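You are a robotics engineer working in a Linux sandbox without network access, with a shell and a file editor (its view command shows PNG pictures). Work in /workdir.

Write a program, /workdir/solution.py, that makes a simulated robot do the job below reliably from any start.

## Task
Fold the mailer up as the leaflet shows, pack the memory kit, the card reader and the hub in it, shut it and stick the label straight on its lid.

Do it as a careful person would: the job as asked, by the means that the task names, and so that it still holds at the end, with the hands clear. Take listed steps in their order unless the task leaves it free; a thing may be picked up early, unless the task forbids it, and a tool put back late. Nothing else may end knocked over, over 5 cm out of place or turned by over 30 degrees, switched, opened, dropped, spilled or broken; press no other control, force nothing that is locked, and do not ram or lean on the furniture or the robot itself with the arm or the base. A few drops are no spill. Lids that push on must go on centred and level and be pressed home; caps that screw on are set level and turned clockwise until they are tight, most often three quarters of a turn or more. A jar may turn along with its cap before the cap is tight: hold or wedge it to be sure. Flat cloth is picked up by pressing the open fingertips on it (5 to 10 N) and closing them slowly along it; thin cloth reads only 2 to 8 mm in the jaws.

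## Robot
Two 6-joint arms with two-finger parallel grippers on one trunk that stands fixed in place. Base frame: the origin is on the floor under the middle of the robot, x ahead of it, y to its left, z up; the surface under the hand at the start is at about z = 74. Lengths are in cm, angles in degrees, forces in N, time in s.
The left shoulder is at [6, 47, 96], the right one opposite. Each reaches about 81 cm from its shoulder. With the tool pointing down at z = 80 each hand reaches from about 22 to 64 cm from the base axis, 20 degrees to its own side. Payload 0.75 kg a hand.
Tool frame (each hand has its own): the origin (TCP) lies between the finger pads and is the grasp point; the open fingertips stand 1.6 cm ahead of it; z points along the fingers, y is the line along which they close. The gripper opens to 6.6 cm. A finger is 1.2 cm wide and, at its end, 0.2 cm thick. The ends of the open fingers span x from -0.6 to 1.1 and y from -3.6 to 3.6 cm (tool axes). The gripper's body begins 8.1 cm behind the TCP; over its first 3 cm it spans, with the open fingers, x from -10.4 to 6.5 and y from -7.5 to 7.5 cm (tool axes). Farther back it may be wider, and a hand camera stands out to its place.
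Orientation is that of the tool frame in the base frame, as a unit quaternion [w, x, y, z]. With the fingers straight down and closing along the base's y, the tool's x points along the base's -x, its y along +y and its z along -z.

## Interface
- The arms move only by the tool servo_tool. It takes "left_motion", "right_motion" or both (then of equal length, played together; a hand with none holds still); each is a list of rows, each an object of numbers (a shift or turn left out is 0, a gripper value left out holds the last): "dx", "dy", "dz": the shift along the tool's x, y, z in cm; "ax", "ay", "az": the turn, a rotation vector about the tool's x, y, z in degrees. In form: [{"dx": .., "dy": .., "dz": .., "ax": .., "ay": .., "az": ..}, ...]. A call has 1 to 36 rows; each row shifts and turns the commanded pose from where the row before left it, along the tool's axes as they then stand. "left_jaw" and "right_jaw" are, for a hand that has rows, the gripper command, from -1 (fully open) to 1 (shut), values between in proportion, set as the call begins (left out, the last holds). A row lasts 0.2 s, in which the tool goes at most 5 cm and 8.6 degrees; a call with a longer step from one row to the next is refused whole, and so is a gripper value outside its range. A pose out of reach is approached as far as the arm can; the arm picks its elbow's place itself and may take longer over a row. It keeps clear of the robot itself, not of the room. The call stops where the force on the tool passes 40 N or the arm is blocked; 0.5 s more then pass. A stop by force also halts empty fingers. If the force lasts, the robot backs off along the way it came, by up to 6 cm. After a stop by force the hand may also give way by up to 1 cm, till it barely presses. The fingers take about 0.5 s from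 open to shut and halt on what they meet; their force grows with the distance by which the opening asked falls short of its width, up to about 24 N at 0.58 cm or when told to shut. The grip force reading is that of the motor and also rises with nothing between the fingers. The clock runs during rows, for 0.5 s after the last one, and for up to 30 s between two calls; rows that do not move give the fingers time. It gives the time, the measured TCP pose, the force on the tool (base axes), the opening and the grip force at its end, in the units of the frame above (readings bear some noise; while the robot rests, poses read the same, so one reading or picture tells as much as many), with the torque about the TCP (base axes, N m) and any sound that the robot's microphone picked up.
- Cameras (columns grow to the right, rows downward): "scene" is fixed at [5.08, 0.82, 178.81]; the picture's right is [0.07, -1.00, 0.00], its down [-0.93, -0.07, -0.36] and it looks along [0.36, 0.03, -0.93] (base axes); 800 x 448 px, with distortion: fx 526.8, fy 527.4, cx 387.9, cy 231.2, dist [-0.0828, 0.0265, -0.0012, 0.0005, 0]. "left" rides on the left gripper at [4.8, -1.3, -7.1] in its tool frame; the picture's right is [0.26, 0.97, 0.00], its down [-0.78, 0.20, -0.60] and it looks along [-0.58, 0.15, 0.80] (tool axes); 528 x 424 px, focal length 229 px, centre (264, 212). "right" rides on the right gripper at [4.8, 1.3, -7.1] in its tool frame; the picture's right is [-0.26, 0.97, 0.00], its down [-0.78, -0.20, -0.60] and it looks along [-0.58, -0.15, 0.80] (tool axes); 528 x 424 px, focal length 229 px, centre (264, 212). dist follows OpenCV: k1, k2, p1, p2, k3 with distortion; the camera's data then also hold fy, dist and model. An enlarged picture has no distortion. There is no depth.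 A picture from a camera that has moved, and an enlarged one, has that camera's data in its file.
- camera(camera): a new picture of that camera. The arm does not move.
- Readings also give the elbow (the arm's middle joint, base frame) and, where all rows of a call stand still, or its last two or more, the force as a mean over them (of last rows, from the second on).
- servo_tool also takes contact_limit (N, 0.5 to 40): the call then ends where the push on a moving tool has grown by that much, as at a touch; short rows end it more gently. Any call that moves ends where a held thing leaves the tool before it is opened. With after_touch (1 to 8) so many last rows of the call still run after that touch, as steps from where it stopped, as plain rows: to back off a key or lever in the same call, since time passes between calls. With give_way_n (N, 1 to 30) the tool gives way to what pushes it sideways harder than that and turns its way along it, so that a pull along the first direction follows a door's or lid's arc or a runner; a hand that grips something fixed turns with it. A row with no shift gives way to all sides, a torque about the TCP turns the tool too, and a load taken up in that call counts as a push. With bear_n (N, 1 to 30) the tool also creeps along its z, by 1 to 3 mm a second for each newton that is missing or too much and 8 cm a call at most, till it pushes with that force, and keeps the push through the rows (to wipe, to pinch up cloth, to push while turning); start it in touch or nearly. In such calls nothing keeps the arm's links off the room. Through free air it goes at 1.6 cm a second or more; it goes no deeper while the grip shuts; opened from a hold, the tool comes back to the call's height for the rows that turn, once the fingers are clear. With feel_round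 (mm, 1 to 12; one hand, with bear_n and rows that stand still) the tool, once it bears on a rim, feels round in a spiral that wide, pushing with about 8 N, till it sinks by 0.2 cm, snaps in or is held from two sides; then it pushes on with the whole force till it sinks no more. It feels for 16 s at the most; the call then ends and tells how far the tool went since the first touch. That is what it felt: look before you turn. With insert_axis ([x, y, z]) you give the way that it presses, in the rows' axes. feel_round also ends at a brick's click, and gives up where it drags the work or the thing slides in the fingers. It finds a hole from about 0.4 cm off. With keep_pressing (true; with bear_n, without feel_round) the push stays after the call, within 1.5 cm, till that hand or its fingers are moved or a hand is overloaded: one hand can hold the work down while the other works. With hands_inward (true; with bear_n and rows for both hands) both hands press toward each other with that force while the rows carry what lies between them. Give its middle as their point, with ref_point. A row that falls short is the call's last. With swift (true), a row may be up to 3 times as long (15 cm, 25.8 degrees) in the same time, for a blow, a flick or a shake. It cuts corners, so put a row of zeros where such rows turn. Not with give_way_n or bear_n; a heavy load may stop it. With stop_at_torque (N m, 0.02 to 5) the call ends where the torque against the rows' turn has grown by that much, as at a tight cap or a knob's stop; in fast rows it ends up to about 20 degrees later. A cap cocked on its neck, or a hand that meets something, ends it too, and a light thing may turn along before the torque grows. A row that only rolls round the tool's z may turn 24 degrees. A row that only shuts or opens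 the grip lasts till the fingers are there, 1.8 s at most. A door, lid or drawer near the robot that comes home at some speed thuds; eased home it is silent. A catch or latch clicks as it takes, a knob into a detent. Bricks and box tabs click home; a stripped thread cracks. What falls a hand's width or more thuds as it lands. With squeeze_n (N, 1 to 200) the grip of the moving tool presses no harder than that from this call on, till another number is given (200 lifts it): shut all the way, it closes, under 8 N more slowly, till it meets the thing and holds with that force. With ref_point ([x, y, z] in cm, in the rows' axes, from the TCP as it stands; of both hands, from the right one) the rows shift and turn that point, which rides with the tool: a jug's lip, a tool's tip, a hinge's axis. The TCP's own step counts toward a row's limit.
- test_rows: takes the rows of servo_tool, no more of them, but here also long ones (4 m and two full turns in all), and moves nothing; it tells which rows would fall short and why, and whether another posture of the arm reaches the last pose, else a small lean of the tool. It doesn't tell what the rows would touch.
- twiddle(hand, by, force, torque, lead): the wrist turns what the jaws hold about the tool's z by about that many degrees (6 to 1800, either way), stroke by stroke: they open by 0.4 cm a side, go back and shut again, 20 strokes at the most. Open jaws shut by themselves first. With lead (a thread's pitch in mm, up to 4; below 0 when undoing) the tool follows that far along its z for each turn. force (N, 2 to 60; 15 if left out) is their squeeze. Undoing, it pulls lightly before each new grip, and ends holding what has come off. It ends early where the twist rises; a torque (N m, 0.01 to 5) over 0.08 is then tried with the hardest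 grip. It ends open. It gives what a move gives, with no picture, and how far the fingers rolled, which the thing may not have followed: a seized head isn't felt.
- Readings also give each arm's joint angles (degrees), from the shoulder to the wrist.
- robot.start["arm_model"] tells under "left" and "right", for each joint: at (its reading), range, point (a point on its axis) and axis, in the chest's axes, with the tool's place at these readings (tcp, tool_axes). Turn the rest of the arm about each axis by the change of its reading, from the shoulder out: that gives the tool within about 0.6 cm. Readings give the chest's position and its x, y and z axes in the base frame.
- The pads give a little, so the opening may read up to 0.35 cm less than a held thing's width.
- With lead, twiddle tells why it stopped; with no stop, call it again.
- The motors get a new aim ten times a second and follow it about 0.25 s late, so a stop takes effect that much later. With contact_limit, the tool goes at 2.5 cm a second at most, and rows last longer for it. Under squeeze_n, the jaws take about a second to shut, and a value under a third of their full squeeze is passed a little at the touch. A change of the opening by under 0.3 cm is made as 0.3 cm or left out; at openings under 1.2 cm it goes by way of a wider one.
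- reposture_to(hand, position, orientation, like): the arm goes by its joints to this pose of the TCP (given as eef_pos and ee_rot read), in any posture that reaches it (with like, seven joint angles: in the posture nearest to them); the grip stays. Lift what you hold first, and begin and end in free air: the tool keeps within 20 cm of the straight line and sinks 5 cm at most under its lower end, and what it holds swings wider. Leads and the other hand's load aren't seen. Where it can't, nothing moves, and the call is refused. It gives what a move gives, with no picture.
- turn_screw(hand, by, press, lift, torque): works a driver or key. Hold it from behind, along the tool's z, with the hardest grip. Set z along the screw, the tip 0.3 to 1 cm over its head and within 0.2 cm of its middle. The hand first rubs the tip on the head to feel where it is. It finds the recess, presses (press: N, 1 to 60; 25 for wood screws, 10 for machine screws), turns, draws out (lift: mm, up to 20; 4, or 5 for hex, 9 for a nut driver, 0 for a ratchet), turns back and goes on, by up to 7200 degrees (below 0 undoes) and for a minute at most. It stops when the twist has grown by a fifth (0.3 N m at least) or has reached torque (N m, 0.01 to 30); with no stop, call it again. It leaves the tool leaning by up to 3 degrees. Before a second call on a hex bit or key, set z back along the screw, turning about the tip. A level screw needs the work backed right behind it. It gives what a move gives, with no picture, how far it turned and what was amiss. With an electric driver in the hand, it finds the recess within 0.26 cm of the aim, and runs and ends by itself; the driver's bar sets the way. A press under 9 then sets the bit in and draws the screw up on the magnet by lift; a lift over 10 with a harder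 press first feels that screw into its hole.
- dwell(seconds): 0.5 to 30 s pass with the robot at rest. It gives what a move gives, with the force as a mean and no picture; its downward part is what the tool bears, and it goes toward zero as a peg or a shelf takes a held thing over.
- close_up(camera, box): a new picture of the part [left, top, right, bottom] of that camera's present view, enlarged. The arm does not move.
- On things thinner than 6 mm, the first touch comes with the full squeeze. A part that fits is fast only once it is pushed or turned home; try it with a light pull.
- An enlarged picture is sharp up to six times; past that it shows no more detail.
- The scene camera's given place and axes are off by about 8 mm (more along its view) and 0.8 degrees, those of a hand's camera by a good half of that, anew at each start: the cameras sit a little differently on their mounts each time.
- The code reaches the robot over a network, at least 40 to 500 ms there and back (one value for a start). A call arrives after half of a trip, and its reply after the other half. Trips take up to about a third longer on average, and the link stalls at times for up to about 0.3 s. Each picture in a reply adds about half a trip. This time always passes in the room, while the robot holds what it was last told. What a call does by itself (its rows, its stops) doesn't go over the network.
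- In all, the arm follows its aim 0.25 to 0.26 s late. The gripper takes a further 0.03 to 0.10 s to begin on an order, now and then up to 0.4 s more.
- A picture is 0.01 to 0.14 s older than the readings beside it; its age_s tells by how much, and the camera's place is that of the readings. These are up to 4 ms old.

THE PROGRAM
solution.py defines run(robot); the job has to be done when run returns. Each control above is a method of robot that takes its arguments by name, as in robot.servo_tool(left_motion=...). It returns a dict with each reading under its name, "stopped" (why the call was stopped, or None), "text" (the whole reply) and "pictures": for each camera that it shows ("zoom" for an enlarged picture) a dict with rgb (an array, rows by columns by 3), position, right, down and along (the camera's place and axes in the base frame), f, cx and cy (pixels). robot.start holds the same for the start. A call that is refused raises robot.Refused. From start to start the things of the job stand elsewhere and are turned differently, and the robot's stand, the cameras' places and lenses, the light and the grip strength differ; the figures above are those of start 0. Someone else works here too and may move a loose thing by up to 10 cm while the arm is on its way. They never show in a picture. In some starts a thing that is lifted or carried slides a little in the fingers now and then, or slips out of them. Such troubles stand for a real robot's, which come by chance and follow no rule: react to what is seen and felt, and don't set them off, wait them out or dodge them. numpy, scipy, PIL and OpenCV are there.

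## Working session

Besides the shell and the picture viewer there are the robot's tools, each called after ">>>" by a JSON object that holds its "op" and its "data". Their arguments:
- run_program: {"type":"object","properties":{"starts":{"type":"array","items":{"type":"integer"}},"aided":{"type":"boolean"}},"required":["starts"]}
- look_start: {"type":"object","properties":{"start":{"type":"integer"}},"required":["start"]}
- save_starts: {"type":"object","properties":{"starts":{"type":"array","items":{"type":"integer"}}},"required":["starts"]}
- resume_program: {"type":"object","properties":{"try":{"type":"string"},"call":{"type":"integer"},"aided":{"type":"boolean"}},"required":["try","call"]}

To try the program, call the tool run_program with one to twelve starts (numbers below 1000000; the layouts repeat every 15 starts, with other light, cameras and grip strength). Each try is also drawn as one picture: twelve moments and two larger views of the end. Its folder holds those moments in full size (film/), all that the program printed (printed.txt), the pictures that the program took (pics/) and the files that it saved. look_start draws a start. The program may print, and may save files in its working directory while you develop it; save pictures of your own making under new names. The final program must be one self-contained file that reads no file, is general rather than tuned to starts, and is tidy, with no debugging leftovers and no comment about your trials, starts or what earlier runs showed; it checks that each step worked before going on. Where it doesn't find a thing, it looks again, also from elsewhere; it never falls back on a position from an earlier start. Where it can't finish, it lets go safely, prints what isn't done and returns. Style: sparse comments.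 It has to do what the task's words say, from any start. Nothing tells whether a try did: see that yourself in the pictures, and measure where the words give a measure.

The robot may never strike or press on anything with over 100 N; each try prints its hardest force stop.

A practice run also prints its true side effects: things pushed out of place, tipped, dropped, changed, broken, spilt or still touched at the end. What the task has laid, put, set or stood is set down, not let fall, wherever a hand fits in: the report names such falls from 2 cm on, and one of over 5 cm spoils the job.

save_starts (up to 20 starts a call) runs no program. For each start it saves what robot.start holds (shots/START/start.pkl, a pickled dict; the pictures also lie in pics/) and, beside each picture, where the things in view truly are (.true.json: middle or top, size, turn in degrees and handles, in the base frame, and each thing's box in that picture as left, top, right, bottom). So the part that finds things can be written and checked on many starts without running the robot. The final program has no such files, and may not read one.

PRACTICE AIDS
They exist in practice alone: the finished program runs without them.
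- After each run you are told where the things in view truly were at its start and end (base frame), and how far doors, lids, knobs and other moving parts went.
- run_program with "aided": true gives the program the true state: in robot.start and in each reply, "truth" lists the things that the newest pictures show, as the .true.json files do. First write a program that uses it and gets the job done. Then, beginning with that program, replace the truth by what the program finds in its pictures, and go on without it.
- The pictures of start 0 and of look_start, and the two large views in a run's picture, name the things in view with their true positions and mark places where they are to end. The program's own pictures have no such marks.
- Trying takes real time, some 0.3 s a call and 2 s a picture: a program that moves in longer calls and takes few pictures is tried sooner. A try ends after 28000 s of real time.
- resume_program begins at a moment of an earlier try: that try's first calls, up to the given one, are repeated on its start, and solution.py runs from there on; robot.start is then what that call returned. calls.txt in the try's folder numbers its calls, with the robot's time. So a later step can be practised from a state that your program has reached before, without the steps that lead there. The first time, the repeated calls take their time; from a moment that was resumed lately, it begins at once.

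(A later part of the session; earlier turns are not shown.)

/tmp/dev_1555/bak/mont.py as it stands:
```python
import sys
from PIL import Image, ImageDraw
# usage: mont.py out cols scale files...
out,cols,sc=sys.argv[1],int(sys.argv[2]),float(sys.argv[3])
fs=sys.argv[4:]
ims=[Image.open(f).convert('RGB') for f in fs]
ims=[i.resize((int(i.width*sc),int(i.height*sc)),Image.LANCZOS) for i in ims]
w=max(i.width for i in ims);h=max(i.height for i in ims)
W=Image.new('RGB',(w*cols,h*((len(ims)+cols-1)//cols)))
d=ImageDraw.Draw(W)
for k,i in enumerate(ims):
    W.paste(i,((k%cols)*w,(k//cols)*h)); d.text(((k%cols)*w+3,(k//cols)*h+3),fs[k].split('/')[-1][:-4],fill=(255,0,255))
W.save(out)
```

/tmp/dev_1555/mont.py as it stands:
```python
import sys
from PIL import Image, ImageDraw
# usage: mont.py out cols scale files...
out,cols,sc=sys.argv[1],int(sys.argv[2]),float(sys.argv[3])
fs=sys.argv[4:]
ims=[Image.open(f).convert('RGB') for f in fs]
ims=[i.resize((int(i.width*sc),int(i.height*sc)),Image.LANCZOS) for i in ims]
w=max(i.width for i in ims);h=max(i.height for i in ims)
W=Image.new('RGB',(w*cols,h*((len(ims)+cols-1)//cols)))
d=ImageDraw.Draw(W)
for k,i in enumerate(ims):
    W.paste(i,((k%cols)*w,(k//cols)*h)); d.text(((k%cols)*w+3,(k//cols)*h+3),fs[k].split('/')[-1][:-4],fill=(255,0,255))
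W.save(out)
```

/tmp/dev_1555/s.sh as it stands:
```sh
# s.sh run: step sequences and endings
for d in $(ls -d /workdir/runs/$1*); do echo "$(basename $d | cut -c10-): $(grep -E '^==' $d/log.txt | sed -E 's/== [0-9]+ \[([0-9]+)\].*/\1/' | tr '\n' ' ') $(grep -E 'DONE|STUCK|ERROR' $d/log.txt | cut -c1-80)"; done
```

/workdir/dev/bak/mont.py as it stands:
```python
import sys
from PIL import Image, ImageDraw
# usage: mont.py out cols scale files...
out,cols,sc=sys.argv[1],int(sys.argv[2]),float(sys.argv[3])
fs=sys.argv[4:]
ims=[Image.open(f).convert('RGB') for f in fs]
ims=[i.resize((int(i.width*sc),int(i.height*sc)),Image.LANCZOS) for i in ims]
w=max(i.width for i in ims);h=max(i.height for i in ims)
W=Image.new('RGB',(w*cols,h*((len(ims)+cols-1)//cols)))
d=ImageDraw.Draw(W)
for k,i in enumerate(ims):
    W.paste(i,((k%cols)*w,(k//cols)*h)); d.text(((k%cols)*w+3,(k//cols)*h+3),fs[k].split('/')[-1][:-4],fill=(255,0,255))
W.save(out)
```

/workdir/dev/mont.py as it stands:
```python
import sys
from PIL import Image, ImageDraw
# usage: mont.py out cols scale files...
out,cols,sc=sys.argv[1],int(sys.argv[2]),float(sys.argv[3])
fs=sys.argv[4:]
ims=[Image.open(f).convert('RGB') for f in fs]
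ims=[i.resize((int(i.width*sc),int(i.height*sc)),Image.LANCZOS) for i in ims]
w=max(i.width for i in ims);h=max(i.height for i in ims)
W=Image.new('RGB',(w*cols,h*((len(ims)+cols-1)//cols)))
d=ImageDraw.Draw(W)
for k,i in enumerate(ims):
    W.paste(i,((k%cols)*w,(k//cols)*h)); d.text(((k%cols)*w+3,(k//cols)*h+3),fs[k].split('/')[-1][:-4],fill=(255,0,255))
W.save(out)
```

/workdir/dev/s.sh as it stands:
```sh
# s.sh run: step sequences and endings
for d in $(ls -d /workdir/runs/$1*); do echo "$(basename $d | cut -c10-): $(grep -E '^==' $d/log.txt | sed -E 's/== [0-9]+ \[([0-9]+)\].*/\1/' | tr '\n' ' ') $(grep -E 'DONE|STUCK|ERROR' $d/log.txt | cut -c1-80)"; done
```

```bash
cd /workdir/dev; sh s.sh 104; for s in 136 138 140 146; do echo "## $s"; awk '/\[15\]/{p=1} p' ../runs/104_start$s/log.txt | grep -v 'seat right' | cut -c1-130 | head -14; done
```

```text
135: 0 0 1 1 2 3 4 5 6 7 7 7 8 8 8 9 10 11 12 13 14 15 15 15 16  DONE t1349
136: 0 0 1 1 2 3 4 5 6 7 7 7 8 8 8 9 10 11 12 13 14 15 15 15 15 15 15 15 15 15 15 15  STUCK shutting the lid did not work
137: 0 0 1 1 2 3 4 5 6 7 7 7 8 8 8 9 10 11 12 13 14 15 15 15 16  DONE t1331
138: 0 0 1 1 2 3 4 5 6 7 7 7 8 8 8 9 10 11 12 13 14 15 15 15 15 15 15 15 15 15 15 15  STUCK shutting the lid did not work
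139: 0 0 1 1 2 3 4 5 6 7 6 7 7 8 8 8 9 10 11 12 13 14 15 15 15 15 15 15 15 15 15 15 15  STUCK shutting the lid did not work
140: 0 0 1 1 2 2 3 4 5 6 7 7 7 8 8 8 9 10 11 12 13 14 15 15 15 15 15 15 15 15 15 15 15  STUCK shutting the lid did not work
141: 0 0 1 1 2 2 3 4 5 6 7 7 7 8 8 8 9 10 11 12 13 14 15 15 15 15 16  DONE t1464
142: 0 0 1 1 2 3 4 5 6 7 7 7 8 8 8 9 10 11 12 7 3 3 7 7 7 0 0 7 4 7  STUCK locking the left side wall did not work
143: 0 0 1 1 2 3 4 5 6 7 7 7 8 8 8 9 10 11 12 8 1 7 8 1 8 1 1 1 1  STUCK raising the back wall did not work
145: 0 0 1 1 2 3 4 5 6 7 7 7 8 8 8 9 10 11 9 12 13 14 15 15 15 16  DONE t1453
146: 0 0 1 1 2 2 2 3 4 5 6 7 7 7 8 8 8 9 10 11 12 13 14 15 15 15 15 15 15 15 15 15 15 15  STUCK shutting the lid did not work
149: 0 0 0 1 1 2 3 4 5 6 7 7 7 8 8 8 9 10 11 12 13 14 15 15 15 16  DONE t1437
## 136
== 22 [15] shutting the lid call 645 t1029
  bring_lid t1066 (32.1, 5.2, 74.1, -86.0, 0) d(-0.0 -0.1 0.3) lid=(8) topR=94(85) innerR=86(103) innerL=86(96)
== 23 [15] shutting the lid call 666 t1066
  bring_lid t1105 (31.8, 5.2, 74.2, -84.0, 0) d(0.0 0.0 -0.2) lid=(8) topR=95(85) innerR=86(103) innerL=86(96)
== 24 [15] shutting the lid call 687 t1105
  bring_lid t1144 (31.8, 5.3, 74.1, -84.0, 0) d(-0.0 -0.1 0.2) lid=(8) topR=93(85) innerR=86(103) innerL=86(96)
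== 25 [15] shutting the lid call 708 t1144
  bring_lid t1183 (31.4, 5.3, 74.2, -82.0, 0) d(0.0 -0.1 0.3) lid=(8) topR=95(85) innerR=86(103) innerL=86(96)
== 26 [15] shutting the lid call 729 t1183
  bring_lid t1223 (31.1, 5.3, 74.2, -80.0, 0) d(0.1 -0.0 0.1) lid=(8) topR=95(85) innerR=85(103) innerL=86(96)
== 27 [15] shutting the lid call 750 t1223
  bring_lid t1262 (30.9, 5.4, 74.1, -79.0, 0) d(0.0 -0.1 0.5) lid=(8) topR=94(85) innerR=86(103) innerL=86(96)
== 28 [15] shutting the lid call 771 t1262
  bring_lid t1301 (30.7, 5.4, 74.2, -77.0, 0) d(0.0 -0.0 -0.2) lid=(8) topR=95(85) innerR=85(103) innerL=86(96)
## 138
== 22 [15] shutting the lid call 671 t1084
  bring_lid t1122 (35.9, 13.2, 74.1, -89.0, 0) d(0.0 0.1 0.6) lid=(9) flap=(55) topR=95(88) innerR=86 wingR=90(100)
== 23 [15] shutting the lid call 692 t1122
  bring_lid t1162 (35.7, 13.3, 74.2, -87.0, 0) d(0.0 0.2 0.3) lid=(8)
== 24 [15] shutting the lid call 713 t1162
  bring_lid t1202 (35.7, 13.3, 74.2, -87.0, 0) d(-0.0 0.1 0.4) lid=(8)
== 25 [15] shutting the lid call 734 t1202
  bring_lid t1243 (35.3, 13.4, 74.2, -85.0, 0) d(0.0 0.1 0.3) lid=(8)
== 26 [15] shutting the lid call 755 t1243
  bring_lid t1283 (35.0, 13.5, 74.1, -83.0, 0) d(0.1 0.1 -0.0) lid=(8)
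== 27 [15] shutting the lid call 776 t1283
  bring_lid t1323 (34.2, 13.4, 74.2, -78.0, 0) d(0.0 0.0 0.1) lid=(8)
== 28 [15] shutting the lid call 797 t1323
  bring_lid t1363 (33.4, 13.1, 74.2, -72.0, 0) d(0.1 0.1 -0.1) lid=(8)
## 140
== 23 [15] shutting the lid call 660 t1134
  bring_lid t1173 (34.5, 8.5, 74.1, -87.0, 0) d(-0.3 -0.3 -0.5) lid=(9) topR=94(69) innerR=85(96)
== 24 [15] shutting the lid call 681 t1173
  bring_lid t1214 (34.4, 8.6, 74.1, -87.0, 0) d(-0.3 -0.2 0.1) lid=(8) topR=94(69) innerR=85(96)
== 25 [15] shutting the lid call 702 t1214
  bring_lid t1256 (34.4, 8.7, 74.1, -86.0, 0) d(-0.3 -0.4 -0.4) lid=(8) topR=94(69) innerR=85(96)
== 26 [15] shutting the lid call 723 t1256
  bring_lid t1297 (34.4, 8.7, 74.1, -86.0, 0) d(-0.3 -0.3 -0.3) lid=(9) topR=94(69) innerR=85(97) wingR=90(80)
== 27 [15] shutting the lid call 744 t1297
  bring_lid t1338 (34.4, 8.8, 74.1, -86.0, 0) d(-0.3 -0.4 0.0) lid=(8) topR=94(69) innerR=85(97) wingR=90(80)
== 28 [15] shutting the lid call 765 t1338
  bring_lid t1380 (34.4, 8.8, 74.1, -85.0, 0) d(-0.3 -0.3 -0.4) lid=(8) topR=94(69) innerR=85(97) wingR=90(80)
== 29 [15] shutting the lid call 786 t1380
  bring_lid t1421 (34.2, 8.9, 74.1, -84.0, 0) d(-0.4 -0.3 0.1) lid=(9) topR=94(69) innerR=85(97) wingR=90(80)
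## 146
== 24 [15] shutting the lid call 707 t1174
  bring_lid t1213 (35.3, 13.6, 74.1, -86.0, 0) d(0.7 -0.4 -0.5) lid=(7) topR=94(79) innerR=85(109) innerL=86(96)
== 25 [15] shutting the lid call 729 t1213
  bring_lid t1253 (35.3, 13.7, 74.1, -86.0, 0) d(0.7 -0.5 -0.4) lid=(7) topR=94(79) innerR=85(110) innerL=86(96)
== 26 [15] shutting the lid call 750 t1253
  bring_lid t1293 (35.1, 13.7, 74.2, -85.0, 0) d(0.7 -0.4 -0.1) lid=(8) topR=95(79) innerR=85(110) innerL=86(96)
== 27 [15] shutting the lid call 771 t1293
  bring_lid t1333 (35.1, 13.8, 74.1, -84.0, 0) d(0.7 -0.4 -0.7) lid=(8) topR=94(79) innerR=86(109) innerL=86(96)
== 28 [15] shutting the lid call 792 t1333
  bring_lid t1373 (34.8, 13.9, 74.1, -82.0, 0) d(0.7 -0.5 -1.0) lid=(8) topR=94(79) innerR=85(109) wingR=90(82) innerL=86(96)
== 29 [15] shutting the lid call 813 t1373
  bring_lid t1413 (34.6, 13.9, 74.2, -81.0, 0) d(0.8 -0.4 -0.9) lid=(8) topR=95(79) innerR=85(110) wingR=90(82) innerL=86(96)
== 30 [15] shutting the lid call 834 t1413
  bring_lid t1453 (34.6, 13.9, 74.2, -81.0, 0) d(0.8 -0.4 -0.9) lid=(8) topR=95(79) innerR=85(110) wingR=90(82) innerL=86(96)
```

```bash
cd /workdir/dev; echo "## 139"; awk '/\[14\]/{p=1} p' ../runs/104_start139/log.txt | grep -v ' fit ' | cut -c1-170 | head -24; for s in 142 143; do echo "## $s"; awk '/\[6\]/{p=1} p' ../runs/104_start$s/log.txt | grep -v ' fit ' | sed -E 's/, 74\.[12]//; s/, 0\) /) /' | cut -c1-200 | head -52; done
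```

```text
## 139
== 22 [14] packing the hub call 670 t1184
  pack t1234 (32.6, 6.3, 74.1, -85.0, 0) d(-0.1 -0.1 0.1) topR=94(83)
== 23 [15] shutting the lid call 697 t1234
   seat right other width 6.59 lag [-0.14  0.26  0.02]
  bring_lid t1274 (28.5, 25.0, 79.5, -88.0, 84) d(-3.4 -11.1 -27.5) front=(21) lid=-25(52) flap=(20) topR=94(83) outerL=90(2) earFL=(0) wingL=93(11)
== 24 [15] shutting the lid call 717 t1274
   move x=30.0 y=16.4 yaw=-102.7 > x=35.0 y=19.0 yaw=-90.0
  !! 721 drag stopped in row 3 (left hand): the force on the tool passed its limit at 51 N 
  !! 722 drag stopped in row 9 (left hand): the force on the tool passed its limit at 40 N 
  position t1303 (24.8, 27.7, 74.1, -82.0, 0) d(-0.1 0.1 0.3) lid=7 flap=64 outerL=90(2) earFL=90(0) wingL=92
   move x=29.8 y=23.4 yaw=-85.8 > x=35.0 y=19.0 yaw=-90.0
  !! 735 drag left hand out of reach, approached as far as the arm can: row 3 (row 3: the arm would meet the robot's body; short by 1.0 cm and 0.0 degrees)
  !! 736 drag left hand out of reach, approached as far as the arm can: row 1 (row 1: the arm would meet the robot's body; short by 1.1 cm and 0.0 degrees)
  position t1325 (30.5, 20.1, 74.1, -95.0, 0) d(0.1 -0.4 -1.9) front=(88) topR=94(83) innerR=86(106) outerL=90(53)
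   seat right other width 6.59 lag [-0.16  0.19  2.77]
  !! 750 seat right hand out of reach, approached as far as the arm can: row 4 (row 4: the arm would meet the robot's body; short by 1.3 cm and 2.0 degrees)
  bring_lid t1363 (30.0, 20.3, 74.1, -92.0, 0) d(-0.2 0.2 0.6) lid=(11) topR=94(83) outerL=90(72) earFL=90(0)
== 25 [15] shutting the lid call 766 t1363
   seat right other width 6.56 lag [-0.17  0.07 -0.18]
  bring_lid t1405 (29.0, 20.2, 74.2, -87.0, 0) d(-0.2 0.1 0.9) lid=(10) topR=95(83) innerR=85(105) outerL=90(85) earFL=90(0)
== 26 [15] shutting the lid call 787 t1405
   seat right other width 6.56 lag [ 0.1  -0.27 -0.31]
  bring_lid t1448 (29.0, 20.3, 74.1, -86.0, 0) d(-0.1 -0.0 -0.6) lid=(8) topR=94(83) innerR=86(105) earFL=90(0)
== 27 [15] shutting the lid call 808 t1448
## 142
== 9 [6] squaring the walls call 276 t512
   grip square_walls 0.40 [-0.   0.   0.1]
   grip square_walls 0.46 [-0.2 -0.2 -0. ]
  square_walls t570 (37.8, 12.0, -90.0) d(-0.0 0.6 0.2) front=86 back=91
== 10 [7] locking the left side wall call 307 t570
   move x=34.4 y=10.3 yaw=-91.9 > x=31.0 y=8.0 yaw=-94.0
   grip carry 0.23 [-0.2  0.  -0.3]
  position t598 (30.9, 7.6, -94.0) d(-0.0 0.6 1.0) front=(86)
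   feel left -0.10
  side_wall t639 (30.9, 7.6, -94.0) d(-0.0 0.4 0.9) back=86 innerL=12
== 11 [7] locking the left side wall call 348 t639
  side_wall t662 (30.9, 7.6, -94.0) d(-0.0 0.4 0.9) outerL=(33) topL=1(-3) innerL=14
== 12 [7] locking the left side wall call 362 t662
   grip roll_side 1.74 [0.5 0.1 0.9]
  !! 384 roll_side heard: click, click
  roll_side t738 (30.9, 7.5, -93.0) d(-0.1 0.7 0.2) front=(88) back=(88) earFR=85 outerL=90 topL=80(88) innerL=99(89) earFL=90 earBL=90
== 13 [8] locking the right side wall call 404 t738
   feel right -0.12
  side_wall t790 (30.9, 7.4, -93.0) d(-0.1 0.8 0.2) innerR=20 earFR=94(88) innerL=99(86)
== 14 [8] locking the right side wall call 429 t790
  side_wall t814 (30.9, 7.4, -93.0) d(0.1 0.8 0.2) outerR=(34) topR=1(-3) innerR=22(27) innerL=99(86)
== 15 [8] locking the right side wall call 443 t814
   seat left other width 6.59 lag [-0.06 -0.08 -0.1 ]
   grip roll_side 1.70 [-0.4  0.3  1.2]
  !! 469 roll_side heard: click, click
  roll_side t894 (30.8, 7.9, -93.0) d(-0.1 0.7 0.3) front=(89) back=(89) outerR=90 topR=85 innerR=95(89) earFR=90(85) earBR=(87) topL=95(89) innerL=85
== 16 [9] folding the right wing call 492 t894
  fold_wing t949 (30.9, 7.8, -93.0) d(-0.1 0.7 0.4) lid=(-43) wingR=92
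== 17 [10] folding the left wing call 517 t949
  fold_wing t1002 (30.8, 7.6, -93.0) d(-0.0 0.8 0.5) lid=(-43) innerR=95(86) wingL=92(87)
== 18 [11] folding the flap call 542 t1002
   move x=33.9 y=10.7 yaw=-91.3 > x=37.0 y=13.0 yaw=-90.0
   grip carry 0.23 [ 0.1  0.1 -0.2]
  position t1027 (36.7, 11.9, -91.0) d(-0.1 0.9 1.0) innerR=95(86)
   seat right other width 6.59 lag [ 0.13 -0.11  0.14]
  !! 566 fold_flap stopped in row 2 (left hand): the held thing left the tool; the commanded pose is now the measured one
  !! 567 fold_flap stopped in row 2 (left hand): the held thing left the tool; the commanded pose is now the measured one
  !! 569 fold_flap stopped in row 2 (left hand): the held thing left the tool; the commanded pose is now the measured one
   grip fold_flap 0.48 [-0.2  1.   1.5]
  fold_flap t1075 (37.7, 10.4, -91.0) d(-0.1 0.9 1.0) lid=(-41) flap=(68) topR=95(86) innerR=85
== 19 [12] packing the memory kit call 589 t1075
   move x=37.3 y=12.1 yaw=-90.0 > x=37.0 y=13.0 yaw=-90.0
   grip carry 0.23 [-0.1  0.  -0.1]
  position t1099 (36.8, 11.8, -91.0) d(-0.2 0.9 1.0) topR=95(86)
  pack t1148 (34.9, 28.4, 88.8, -90.0, 21) d(11.6 -4.1 3.5) flap=(68) outerL=90(69)
== 20 [7] locking the left side wall call 629 t1148
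  !! 630 park right hand out of reach, approached as far as the arm can: row 5 (row 5: the arm is stretched; short by 0.3 cm and 0.0 degrees)
   move x=38.7 y=16.2 yaw=-90.3 > x=31.0 y=8.0 yaw=-94.0
   grip carry 0.00 [-0.4 -0.7 -0.7]
  position t1170 (43.1, 34.3, 75.3, -97.0, 10) d(-2.5 -18.5 -17.8) front=89(86) back=89 lid=-41(70) flap=64(91) topR=95(86)
   move x=35.8 y=11.9 yaw=-104.4 > x=31.0 y=8.0 yaw=-94.0
   grip carry 0.00 [-0.  -0.1 -0.1]
## 143
== 9 [6] squaring the walls call 261 t437
   grip square_walls 0.42 [-0.1 -0.1 -0. ]
   grip square_walls 0.42 [-0.1 -0.  -0. ]
  square_walls t490 (35.7, 0.9, -90.0) d(0.2 -0.1 -0.7) front=87 back=90
== 10 [7] locking the left side wall call 292 t490
   feel left -0.00
  side_wall t530 (35.6, 0.9, -90.0) d(0.2 -0.2 -0.7) innerL=20
== 11 [7] locking the left side wall call 315 t530
  side_wall t551 (35.6, 0.9, -90.0) d(0.2 -0.2 -0.7) outerL=(32) topL=1(-3) innerL=22
== 12 [7] locking the left side wall call 329 t551
  !! 348 roll_side stopped in row 2 (left hand): the held thing left the tool; the commanded pose is now the measured one
   grip roll_side 0.88 [0.2 0.1 0.3]
  !! 356 roll_side stopped in row 6 (right hand): the force on the tool passed its limit at 40 N 
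  !! 358 roll_side heard: click, click
  roll_side t632 (36.9, 0.1, -90.0) d(0.2 -0.2 -0.3) front=88 back=(90) earFR=73(78) earBR=82(88) outerL=90 topL=78(89) innerL=101(89) earFL=90 earBL=90
== 13 [8] locking the right side wall call 375 t632
   feel right -0.12
  side_wall t676 (36.9, 0.2, -90.0) d(0.3 -0.2 -0.4) innerR=(20) earFR=92(78) earBR=87 topL=78(86) innerL=101(69)
== 14 [8] locking the right side wall call 402 t676
  side_wall t697 (36.9, 0.2, -90.0) d(0.3 -0.2 -0.6) outerR=(32) topR=1(-3) innerR=21(25) earFR=92(78) topL=78(86) innerL=101(69)
== 15 [8] locking the right side wall call 416 t697
   seat left other width 6.58 lag [ 0.08 -0.15  0.02]
   grip roll_side 1.69 [-0.5 -0.   1. ]
  !! 438 roll_side heard: click, click
  roll_side t761 (36.8, 0.5, -90.0) d(0.2 -0.1 0.2) front=(89) back=(89) outerR=90 topR=81(67) innerR=98(94) earFR=90 earBR=(90) topL=92(86) innerL=87(69)
== 16 [9] folding the right wing call 461 t761
  fold_wing t809 (36.8, 0.6, -90.0) d(0.2 -0.1 0.0) lid=(-41) topR=81(67) wingR=90 innerL=87(69)
== 17 [10] folding the left wing call 486 t809
  fold_wing t856 (36.8, 0.5, -90.0) d(0.1 -0.1 0.1) lid=(-41) topR=81(67) innerL=87(69) wingL=92
== 18 [11] folding the flap call 511 t856
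   move x=36.5 y=5.7 yaw=-89.9 > x=36.0 y=11.0 yaw=-90.0
   grip carry 0.23 [-0.2  0.1 -0.3]
  position t877 (35.7, 10.9, -89.0) d(0.1 -0.1 -0.6) topR=81(69) innerL=87(69)
   seat right other width 6.60 lag [ 0.05 -0.09  0.09]
  !! 535 fold_flap stopped in row 2 (left hand): the held thing left the tool; the commanded pose is now the measured one
  !! 537 fold_flap stopped in row 2 (left hand): the held thing left the tool; the commanded pose is now the measured one
   grip fold_flap 0.36 [-0.1  1.   1.5]
  fold_flap t918 (36.9, 10.6, -91.0) d(0.2 -0.1 0.1) lid=(-39) flap=(60) topR=94(69) innerR=85(95) innerL=87(69)
== 19 [12] packing the memory kit call 557 t918
   move x=36.5 y=10.7 yaw=-90.5 > x=36.0 y=11.0 yaw=-90.0
   grip carry 0.23 [-0.   0.1 -0.1]
  position t937 (35.9, 11.2, -89.0) d(0.2 -0.1 -0.3) topR=94(72) innerR=85(95) wingR=90(109) innerL=87(69)
  pack t978 (44.6, 7.3, 79.2, -97.0, 70) d(6.4 -0.5 6.0) front=91(75) lid=(53) flap=(58) outerR=90(66) topR=94(-10) topL=92(83) innerL=87(69) wingL=(89)
== 20 [8] locking the right side wall call 596 t978
   move x=33.0 y=7.0 yaw=-88.5 > x=33.0 y=7.0 yaw=-86.0
  !! 601 carry stopped in row 2 (left hand): the force on the tool passed its limit at 43 N 
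   grip carry 0.00 [0.1 0.1 0.3]
  position t994 (47.3, 7.3, 79.4, -99.0, 77) d(-7.2 4.2 9.1) front=91(78) back=(0) lid=(-1) outerR=90(69) topR=94(-7) wingR=(0) innerL=87(69) wingL=(61)
   move x=42.0 y=-3.0 yaw=-87.9 > x=33.0 y=8.0 yaw=-86.0
   grip carry 0.00 [-0.1  0.1 -0. ]
  position t1010 (47.3, 7.3, 79.4, -99.0, 77) d(-7.0 -0.6 9.3) lid=(12) flap=(39) outerR=90 topR=94(-7) innerL=87(69)
   seat left other width 6.58 lag [-0.22  0.11  0.01]
```

```bash
cd /workdir/runs; for s in 142 143; do awk '/\[12\]/{p=1} /\[7\]|\[8\]/{if(p)exit} p' 104_start$s/log.txt | cut -c1-170; done; sed -n '570,596p' 104_start143/calls.txt | cut -c1-150; ls 104_start143/pics | awk -F_ '$1>590 && $1<680' | grep png | tr '\n' ' '
```

```text
== 19 [12] packing the memory kit call 589 t1075
   move x=37.3 y=12.1 yaw=-90.0 > x=37.0 y=13.0 yaw=-90.0
   grip carry 0.23 [-0.1  0.  -0.1]
  position t1099 (36.8, 11.8, 74.2, -91.0, 0) d(-0.2 0.9 1.0) topR=95(86)
   fit sight_item memory kit x=52.9 y=52.4 yaw=180.8 z=74.6 65 0.79 true (53.7, 51.7, 75.2, 0.0, 0)
   fit sight_item memory kit x=52.8 y=52.4 yaw=180.6 z=74.6 69 0.84 true (53.7, 51.7, 75.2, 0.0, 0)
   fit in_hand memory kit x=36.7 y=12.5 z=82.4 yaw=89.8 pitch=0 62 0.84 true (36.8, 11.9, 83.1, -91.0, 0)
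   fit locate memory kit x=39.9 y=17.8 yaw=-90.0 z=74.3 36 0.47 true (35.1, 13.8, 87.8, -90.0, 4)
  pack t1148 (34.9, 28.4, 88.8, -90.0, 21) d(11.6 -4.1 3.5) flap=(68) outerL=90(69)
== 19 [12] packing the memory kit call 557 t918
   move x=36.5 y=10.7 yaw=-90.5 > x=36.0 y=11.0 yaw=-90.0
   grip carry 0.23 [-0.   0.1 -0.1]
  position t937 (35.9, 11.2, 74.1, -89.0, 0) d(0.2 -0.1 -0.3) topR=94(72) innerR=85(95) wingR=90(109) innerL=87(69)
   fit sight_item memory kit x=52.6 y=21.1 yaw=172.0 z=74.5 52 0.63 true (52.2, 21.3, 75.2, 172.0, 0)
   fit sight_item memory kit x=52.3 y=21.2 yaw=171.6 z=74.5 56 0.76 true (52.2, 21.3, 75.2, 172.0, 0)
   fit in_hand memory kit x=36.4 y=10.7 z=82.6 yaw=91.2 pitch=1 48 0.76 true (36.2, 11.0, 83.5, 91.0, 1)
   fit locate memory kit x=36.8 y=9.7 yaw=-89.6 z=74.3 63 0.77 true (36.7, 9.9, 74.8, 91.0, 0)
  pack t978 (44.6, 7.3, 79.2, -97.0, 70) d(6.4 -0.5 6.0) front=91(75) lid=(53) flap=(58) outerR=90(66) topR=94(-10) topL=92(83) innerL=87(69) wingL=(89)
570 938.0 s camera
571 938.2 s close_up
572 942.0 s servo_tool
573 945.5 s servo_tool
574 945.6 s camera
575 947.2 s servo_tool
576 947.3 s camera
577 948.9 s servo_tool
578 950.8 s servo_tool
579 954.4 s servo_tool
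580 955.8 s servo_tool
581 959.4 s servo_tool
582 964.5 s servo_tool
583 964.7 s camera
584 966.6 s servo_tool
585 967.7 s servo_tool
586 968.9 s servo_tool
587 970.0 s servo_tool
588 971.8 s servo_tool
589 974.1 s servo_tool
590 975.3 s servo_tool
591 976.4 s servo_tool
592 976.5 s camera
593 978.5 s servo_tool
594 978.7 s camera
595 978.9 s camera
596 979.1 s close_up
602_left.png 603_right.png 604_zoom.png 605_zoom.png 606_zoom.png 607_zoom.png 608_zoom.png 609_zoom.png 610_zoom.png 622_left.png 623_right.png 624_zoom.png 627_left.png 629_left.png 637_left.png 646_left.png 648_left.png 649_right.png 650_zoom.png 660_left.png 661_right.png 662_zoom.png 673_left.png 674_right.png 675_zoom.png 
```

```bash
cd /workdir/runs; ls 104_start142/pics | awk -F_ '$1>650 && $1<705' | grep png | tr '\n' ' '; cd 104_start143/pics; python /workdir/dev/mont.py /tmp/m.png 3 1 637_left.png 646_left.png 648_left.png 649_right.png
```

```text
655_left.png 656_right.png 657_zoom.png 660_left.png 662_left.png 670_left.png 680_left.png 682_left.png 683_right.png 684_zoom.png 695_left.png 696_right.png 697_zoom.png 
```

View /tmp/m.png

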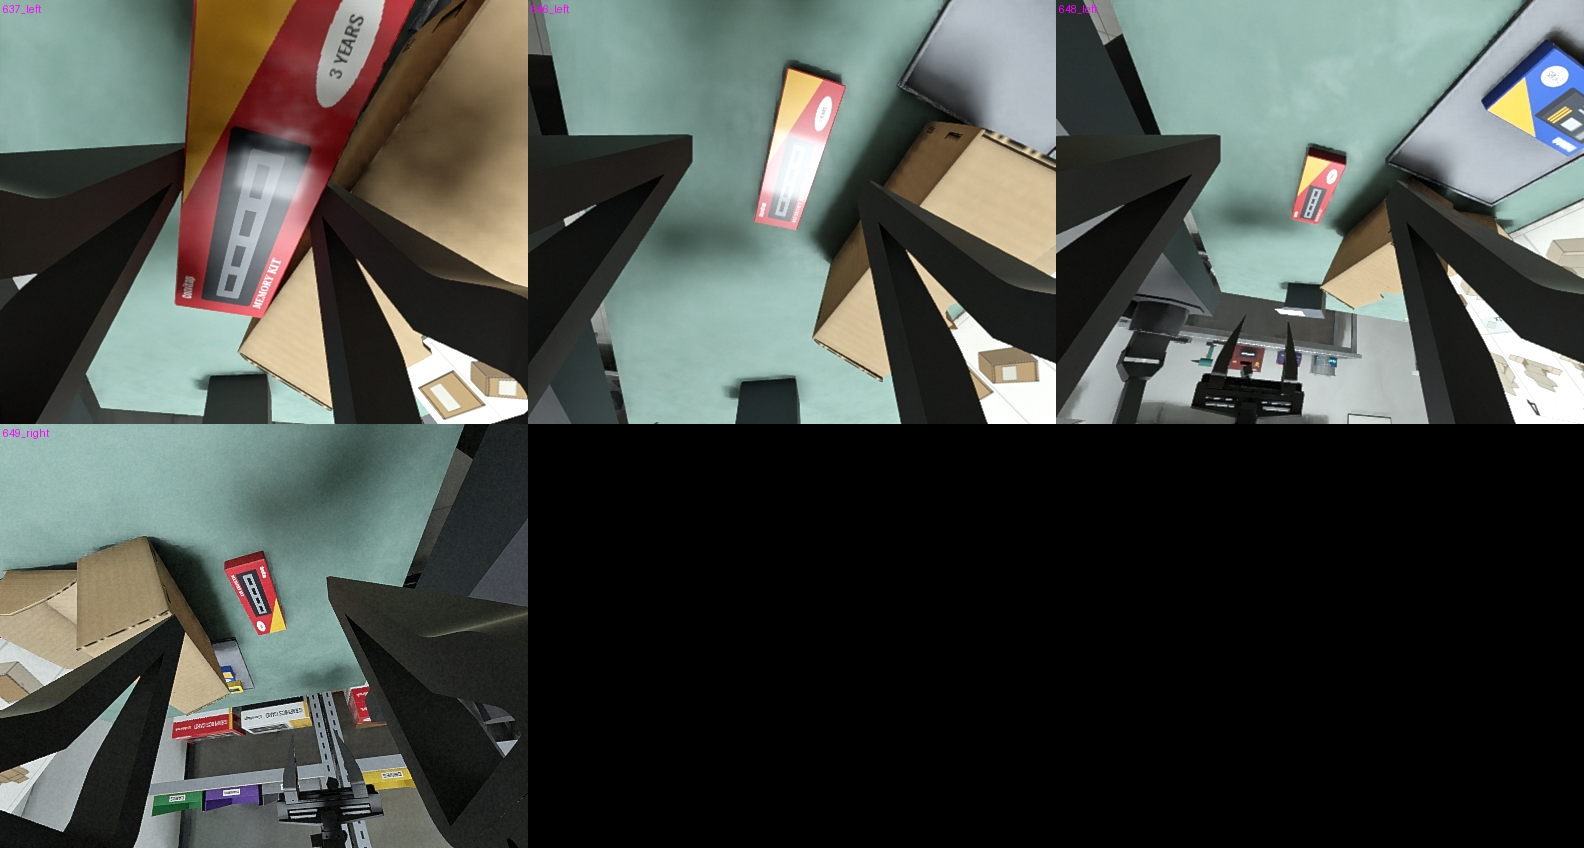

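```bash
cd /workdir/runs/104_start142/pics; python /workdir/dev/mont.py /tmp/m.png 2 1 670_left.png 680_left.png 683_right.png 684_zoom.png; grep -n "" ../calls.txt | sed -n '615,628p' | tr '\n' ';'
```

```text
615:615 1130.6 s camera;616:616 1132.8 s servo_tool;617:617 1134.1 s servo_tool;618:618 1135.5 s servo_tool;619:619 1137.0 s servo_tool;620:620 1138.2 s servo_tool;621:621 1140.2 s servo_tool;622:622 1142.9 s servo_tool;623:623 1144.4 s servo_tool;624:624 1145.6 s servo_tool;625:625 1146.0 s camera;626:626 1148.3 s servo_tool;627:627 1148.7 s camera;628:628 1149.2 s camera;
```

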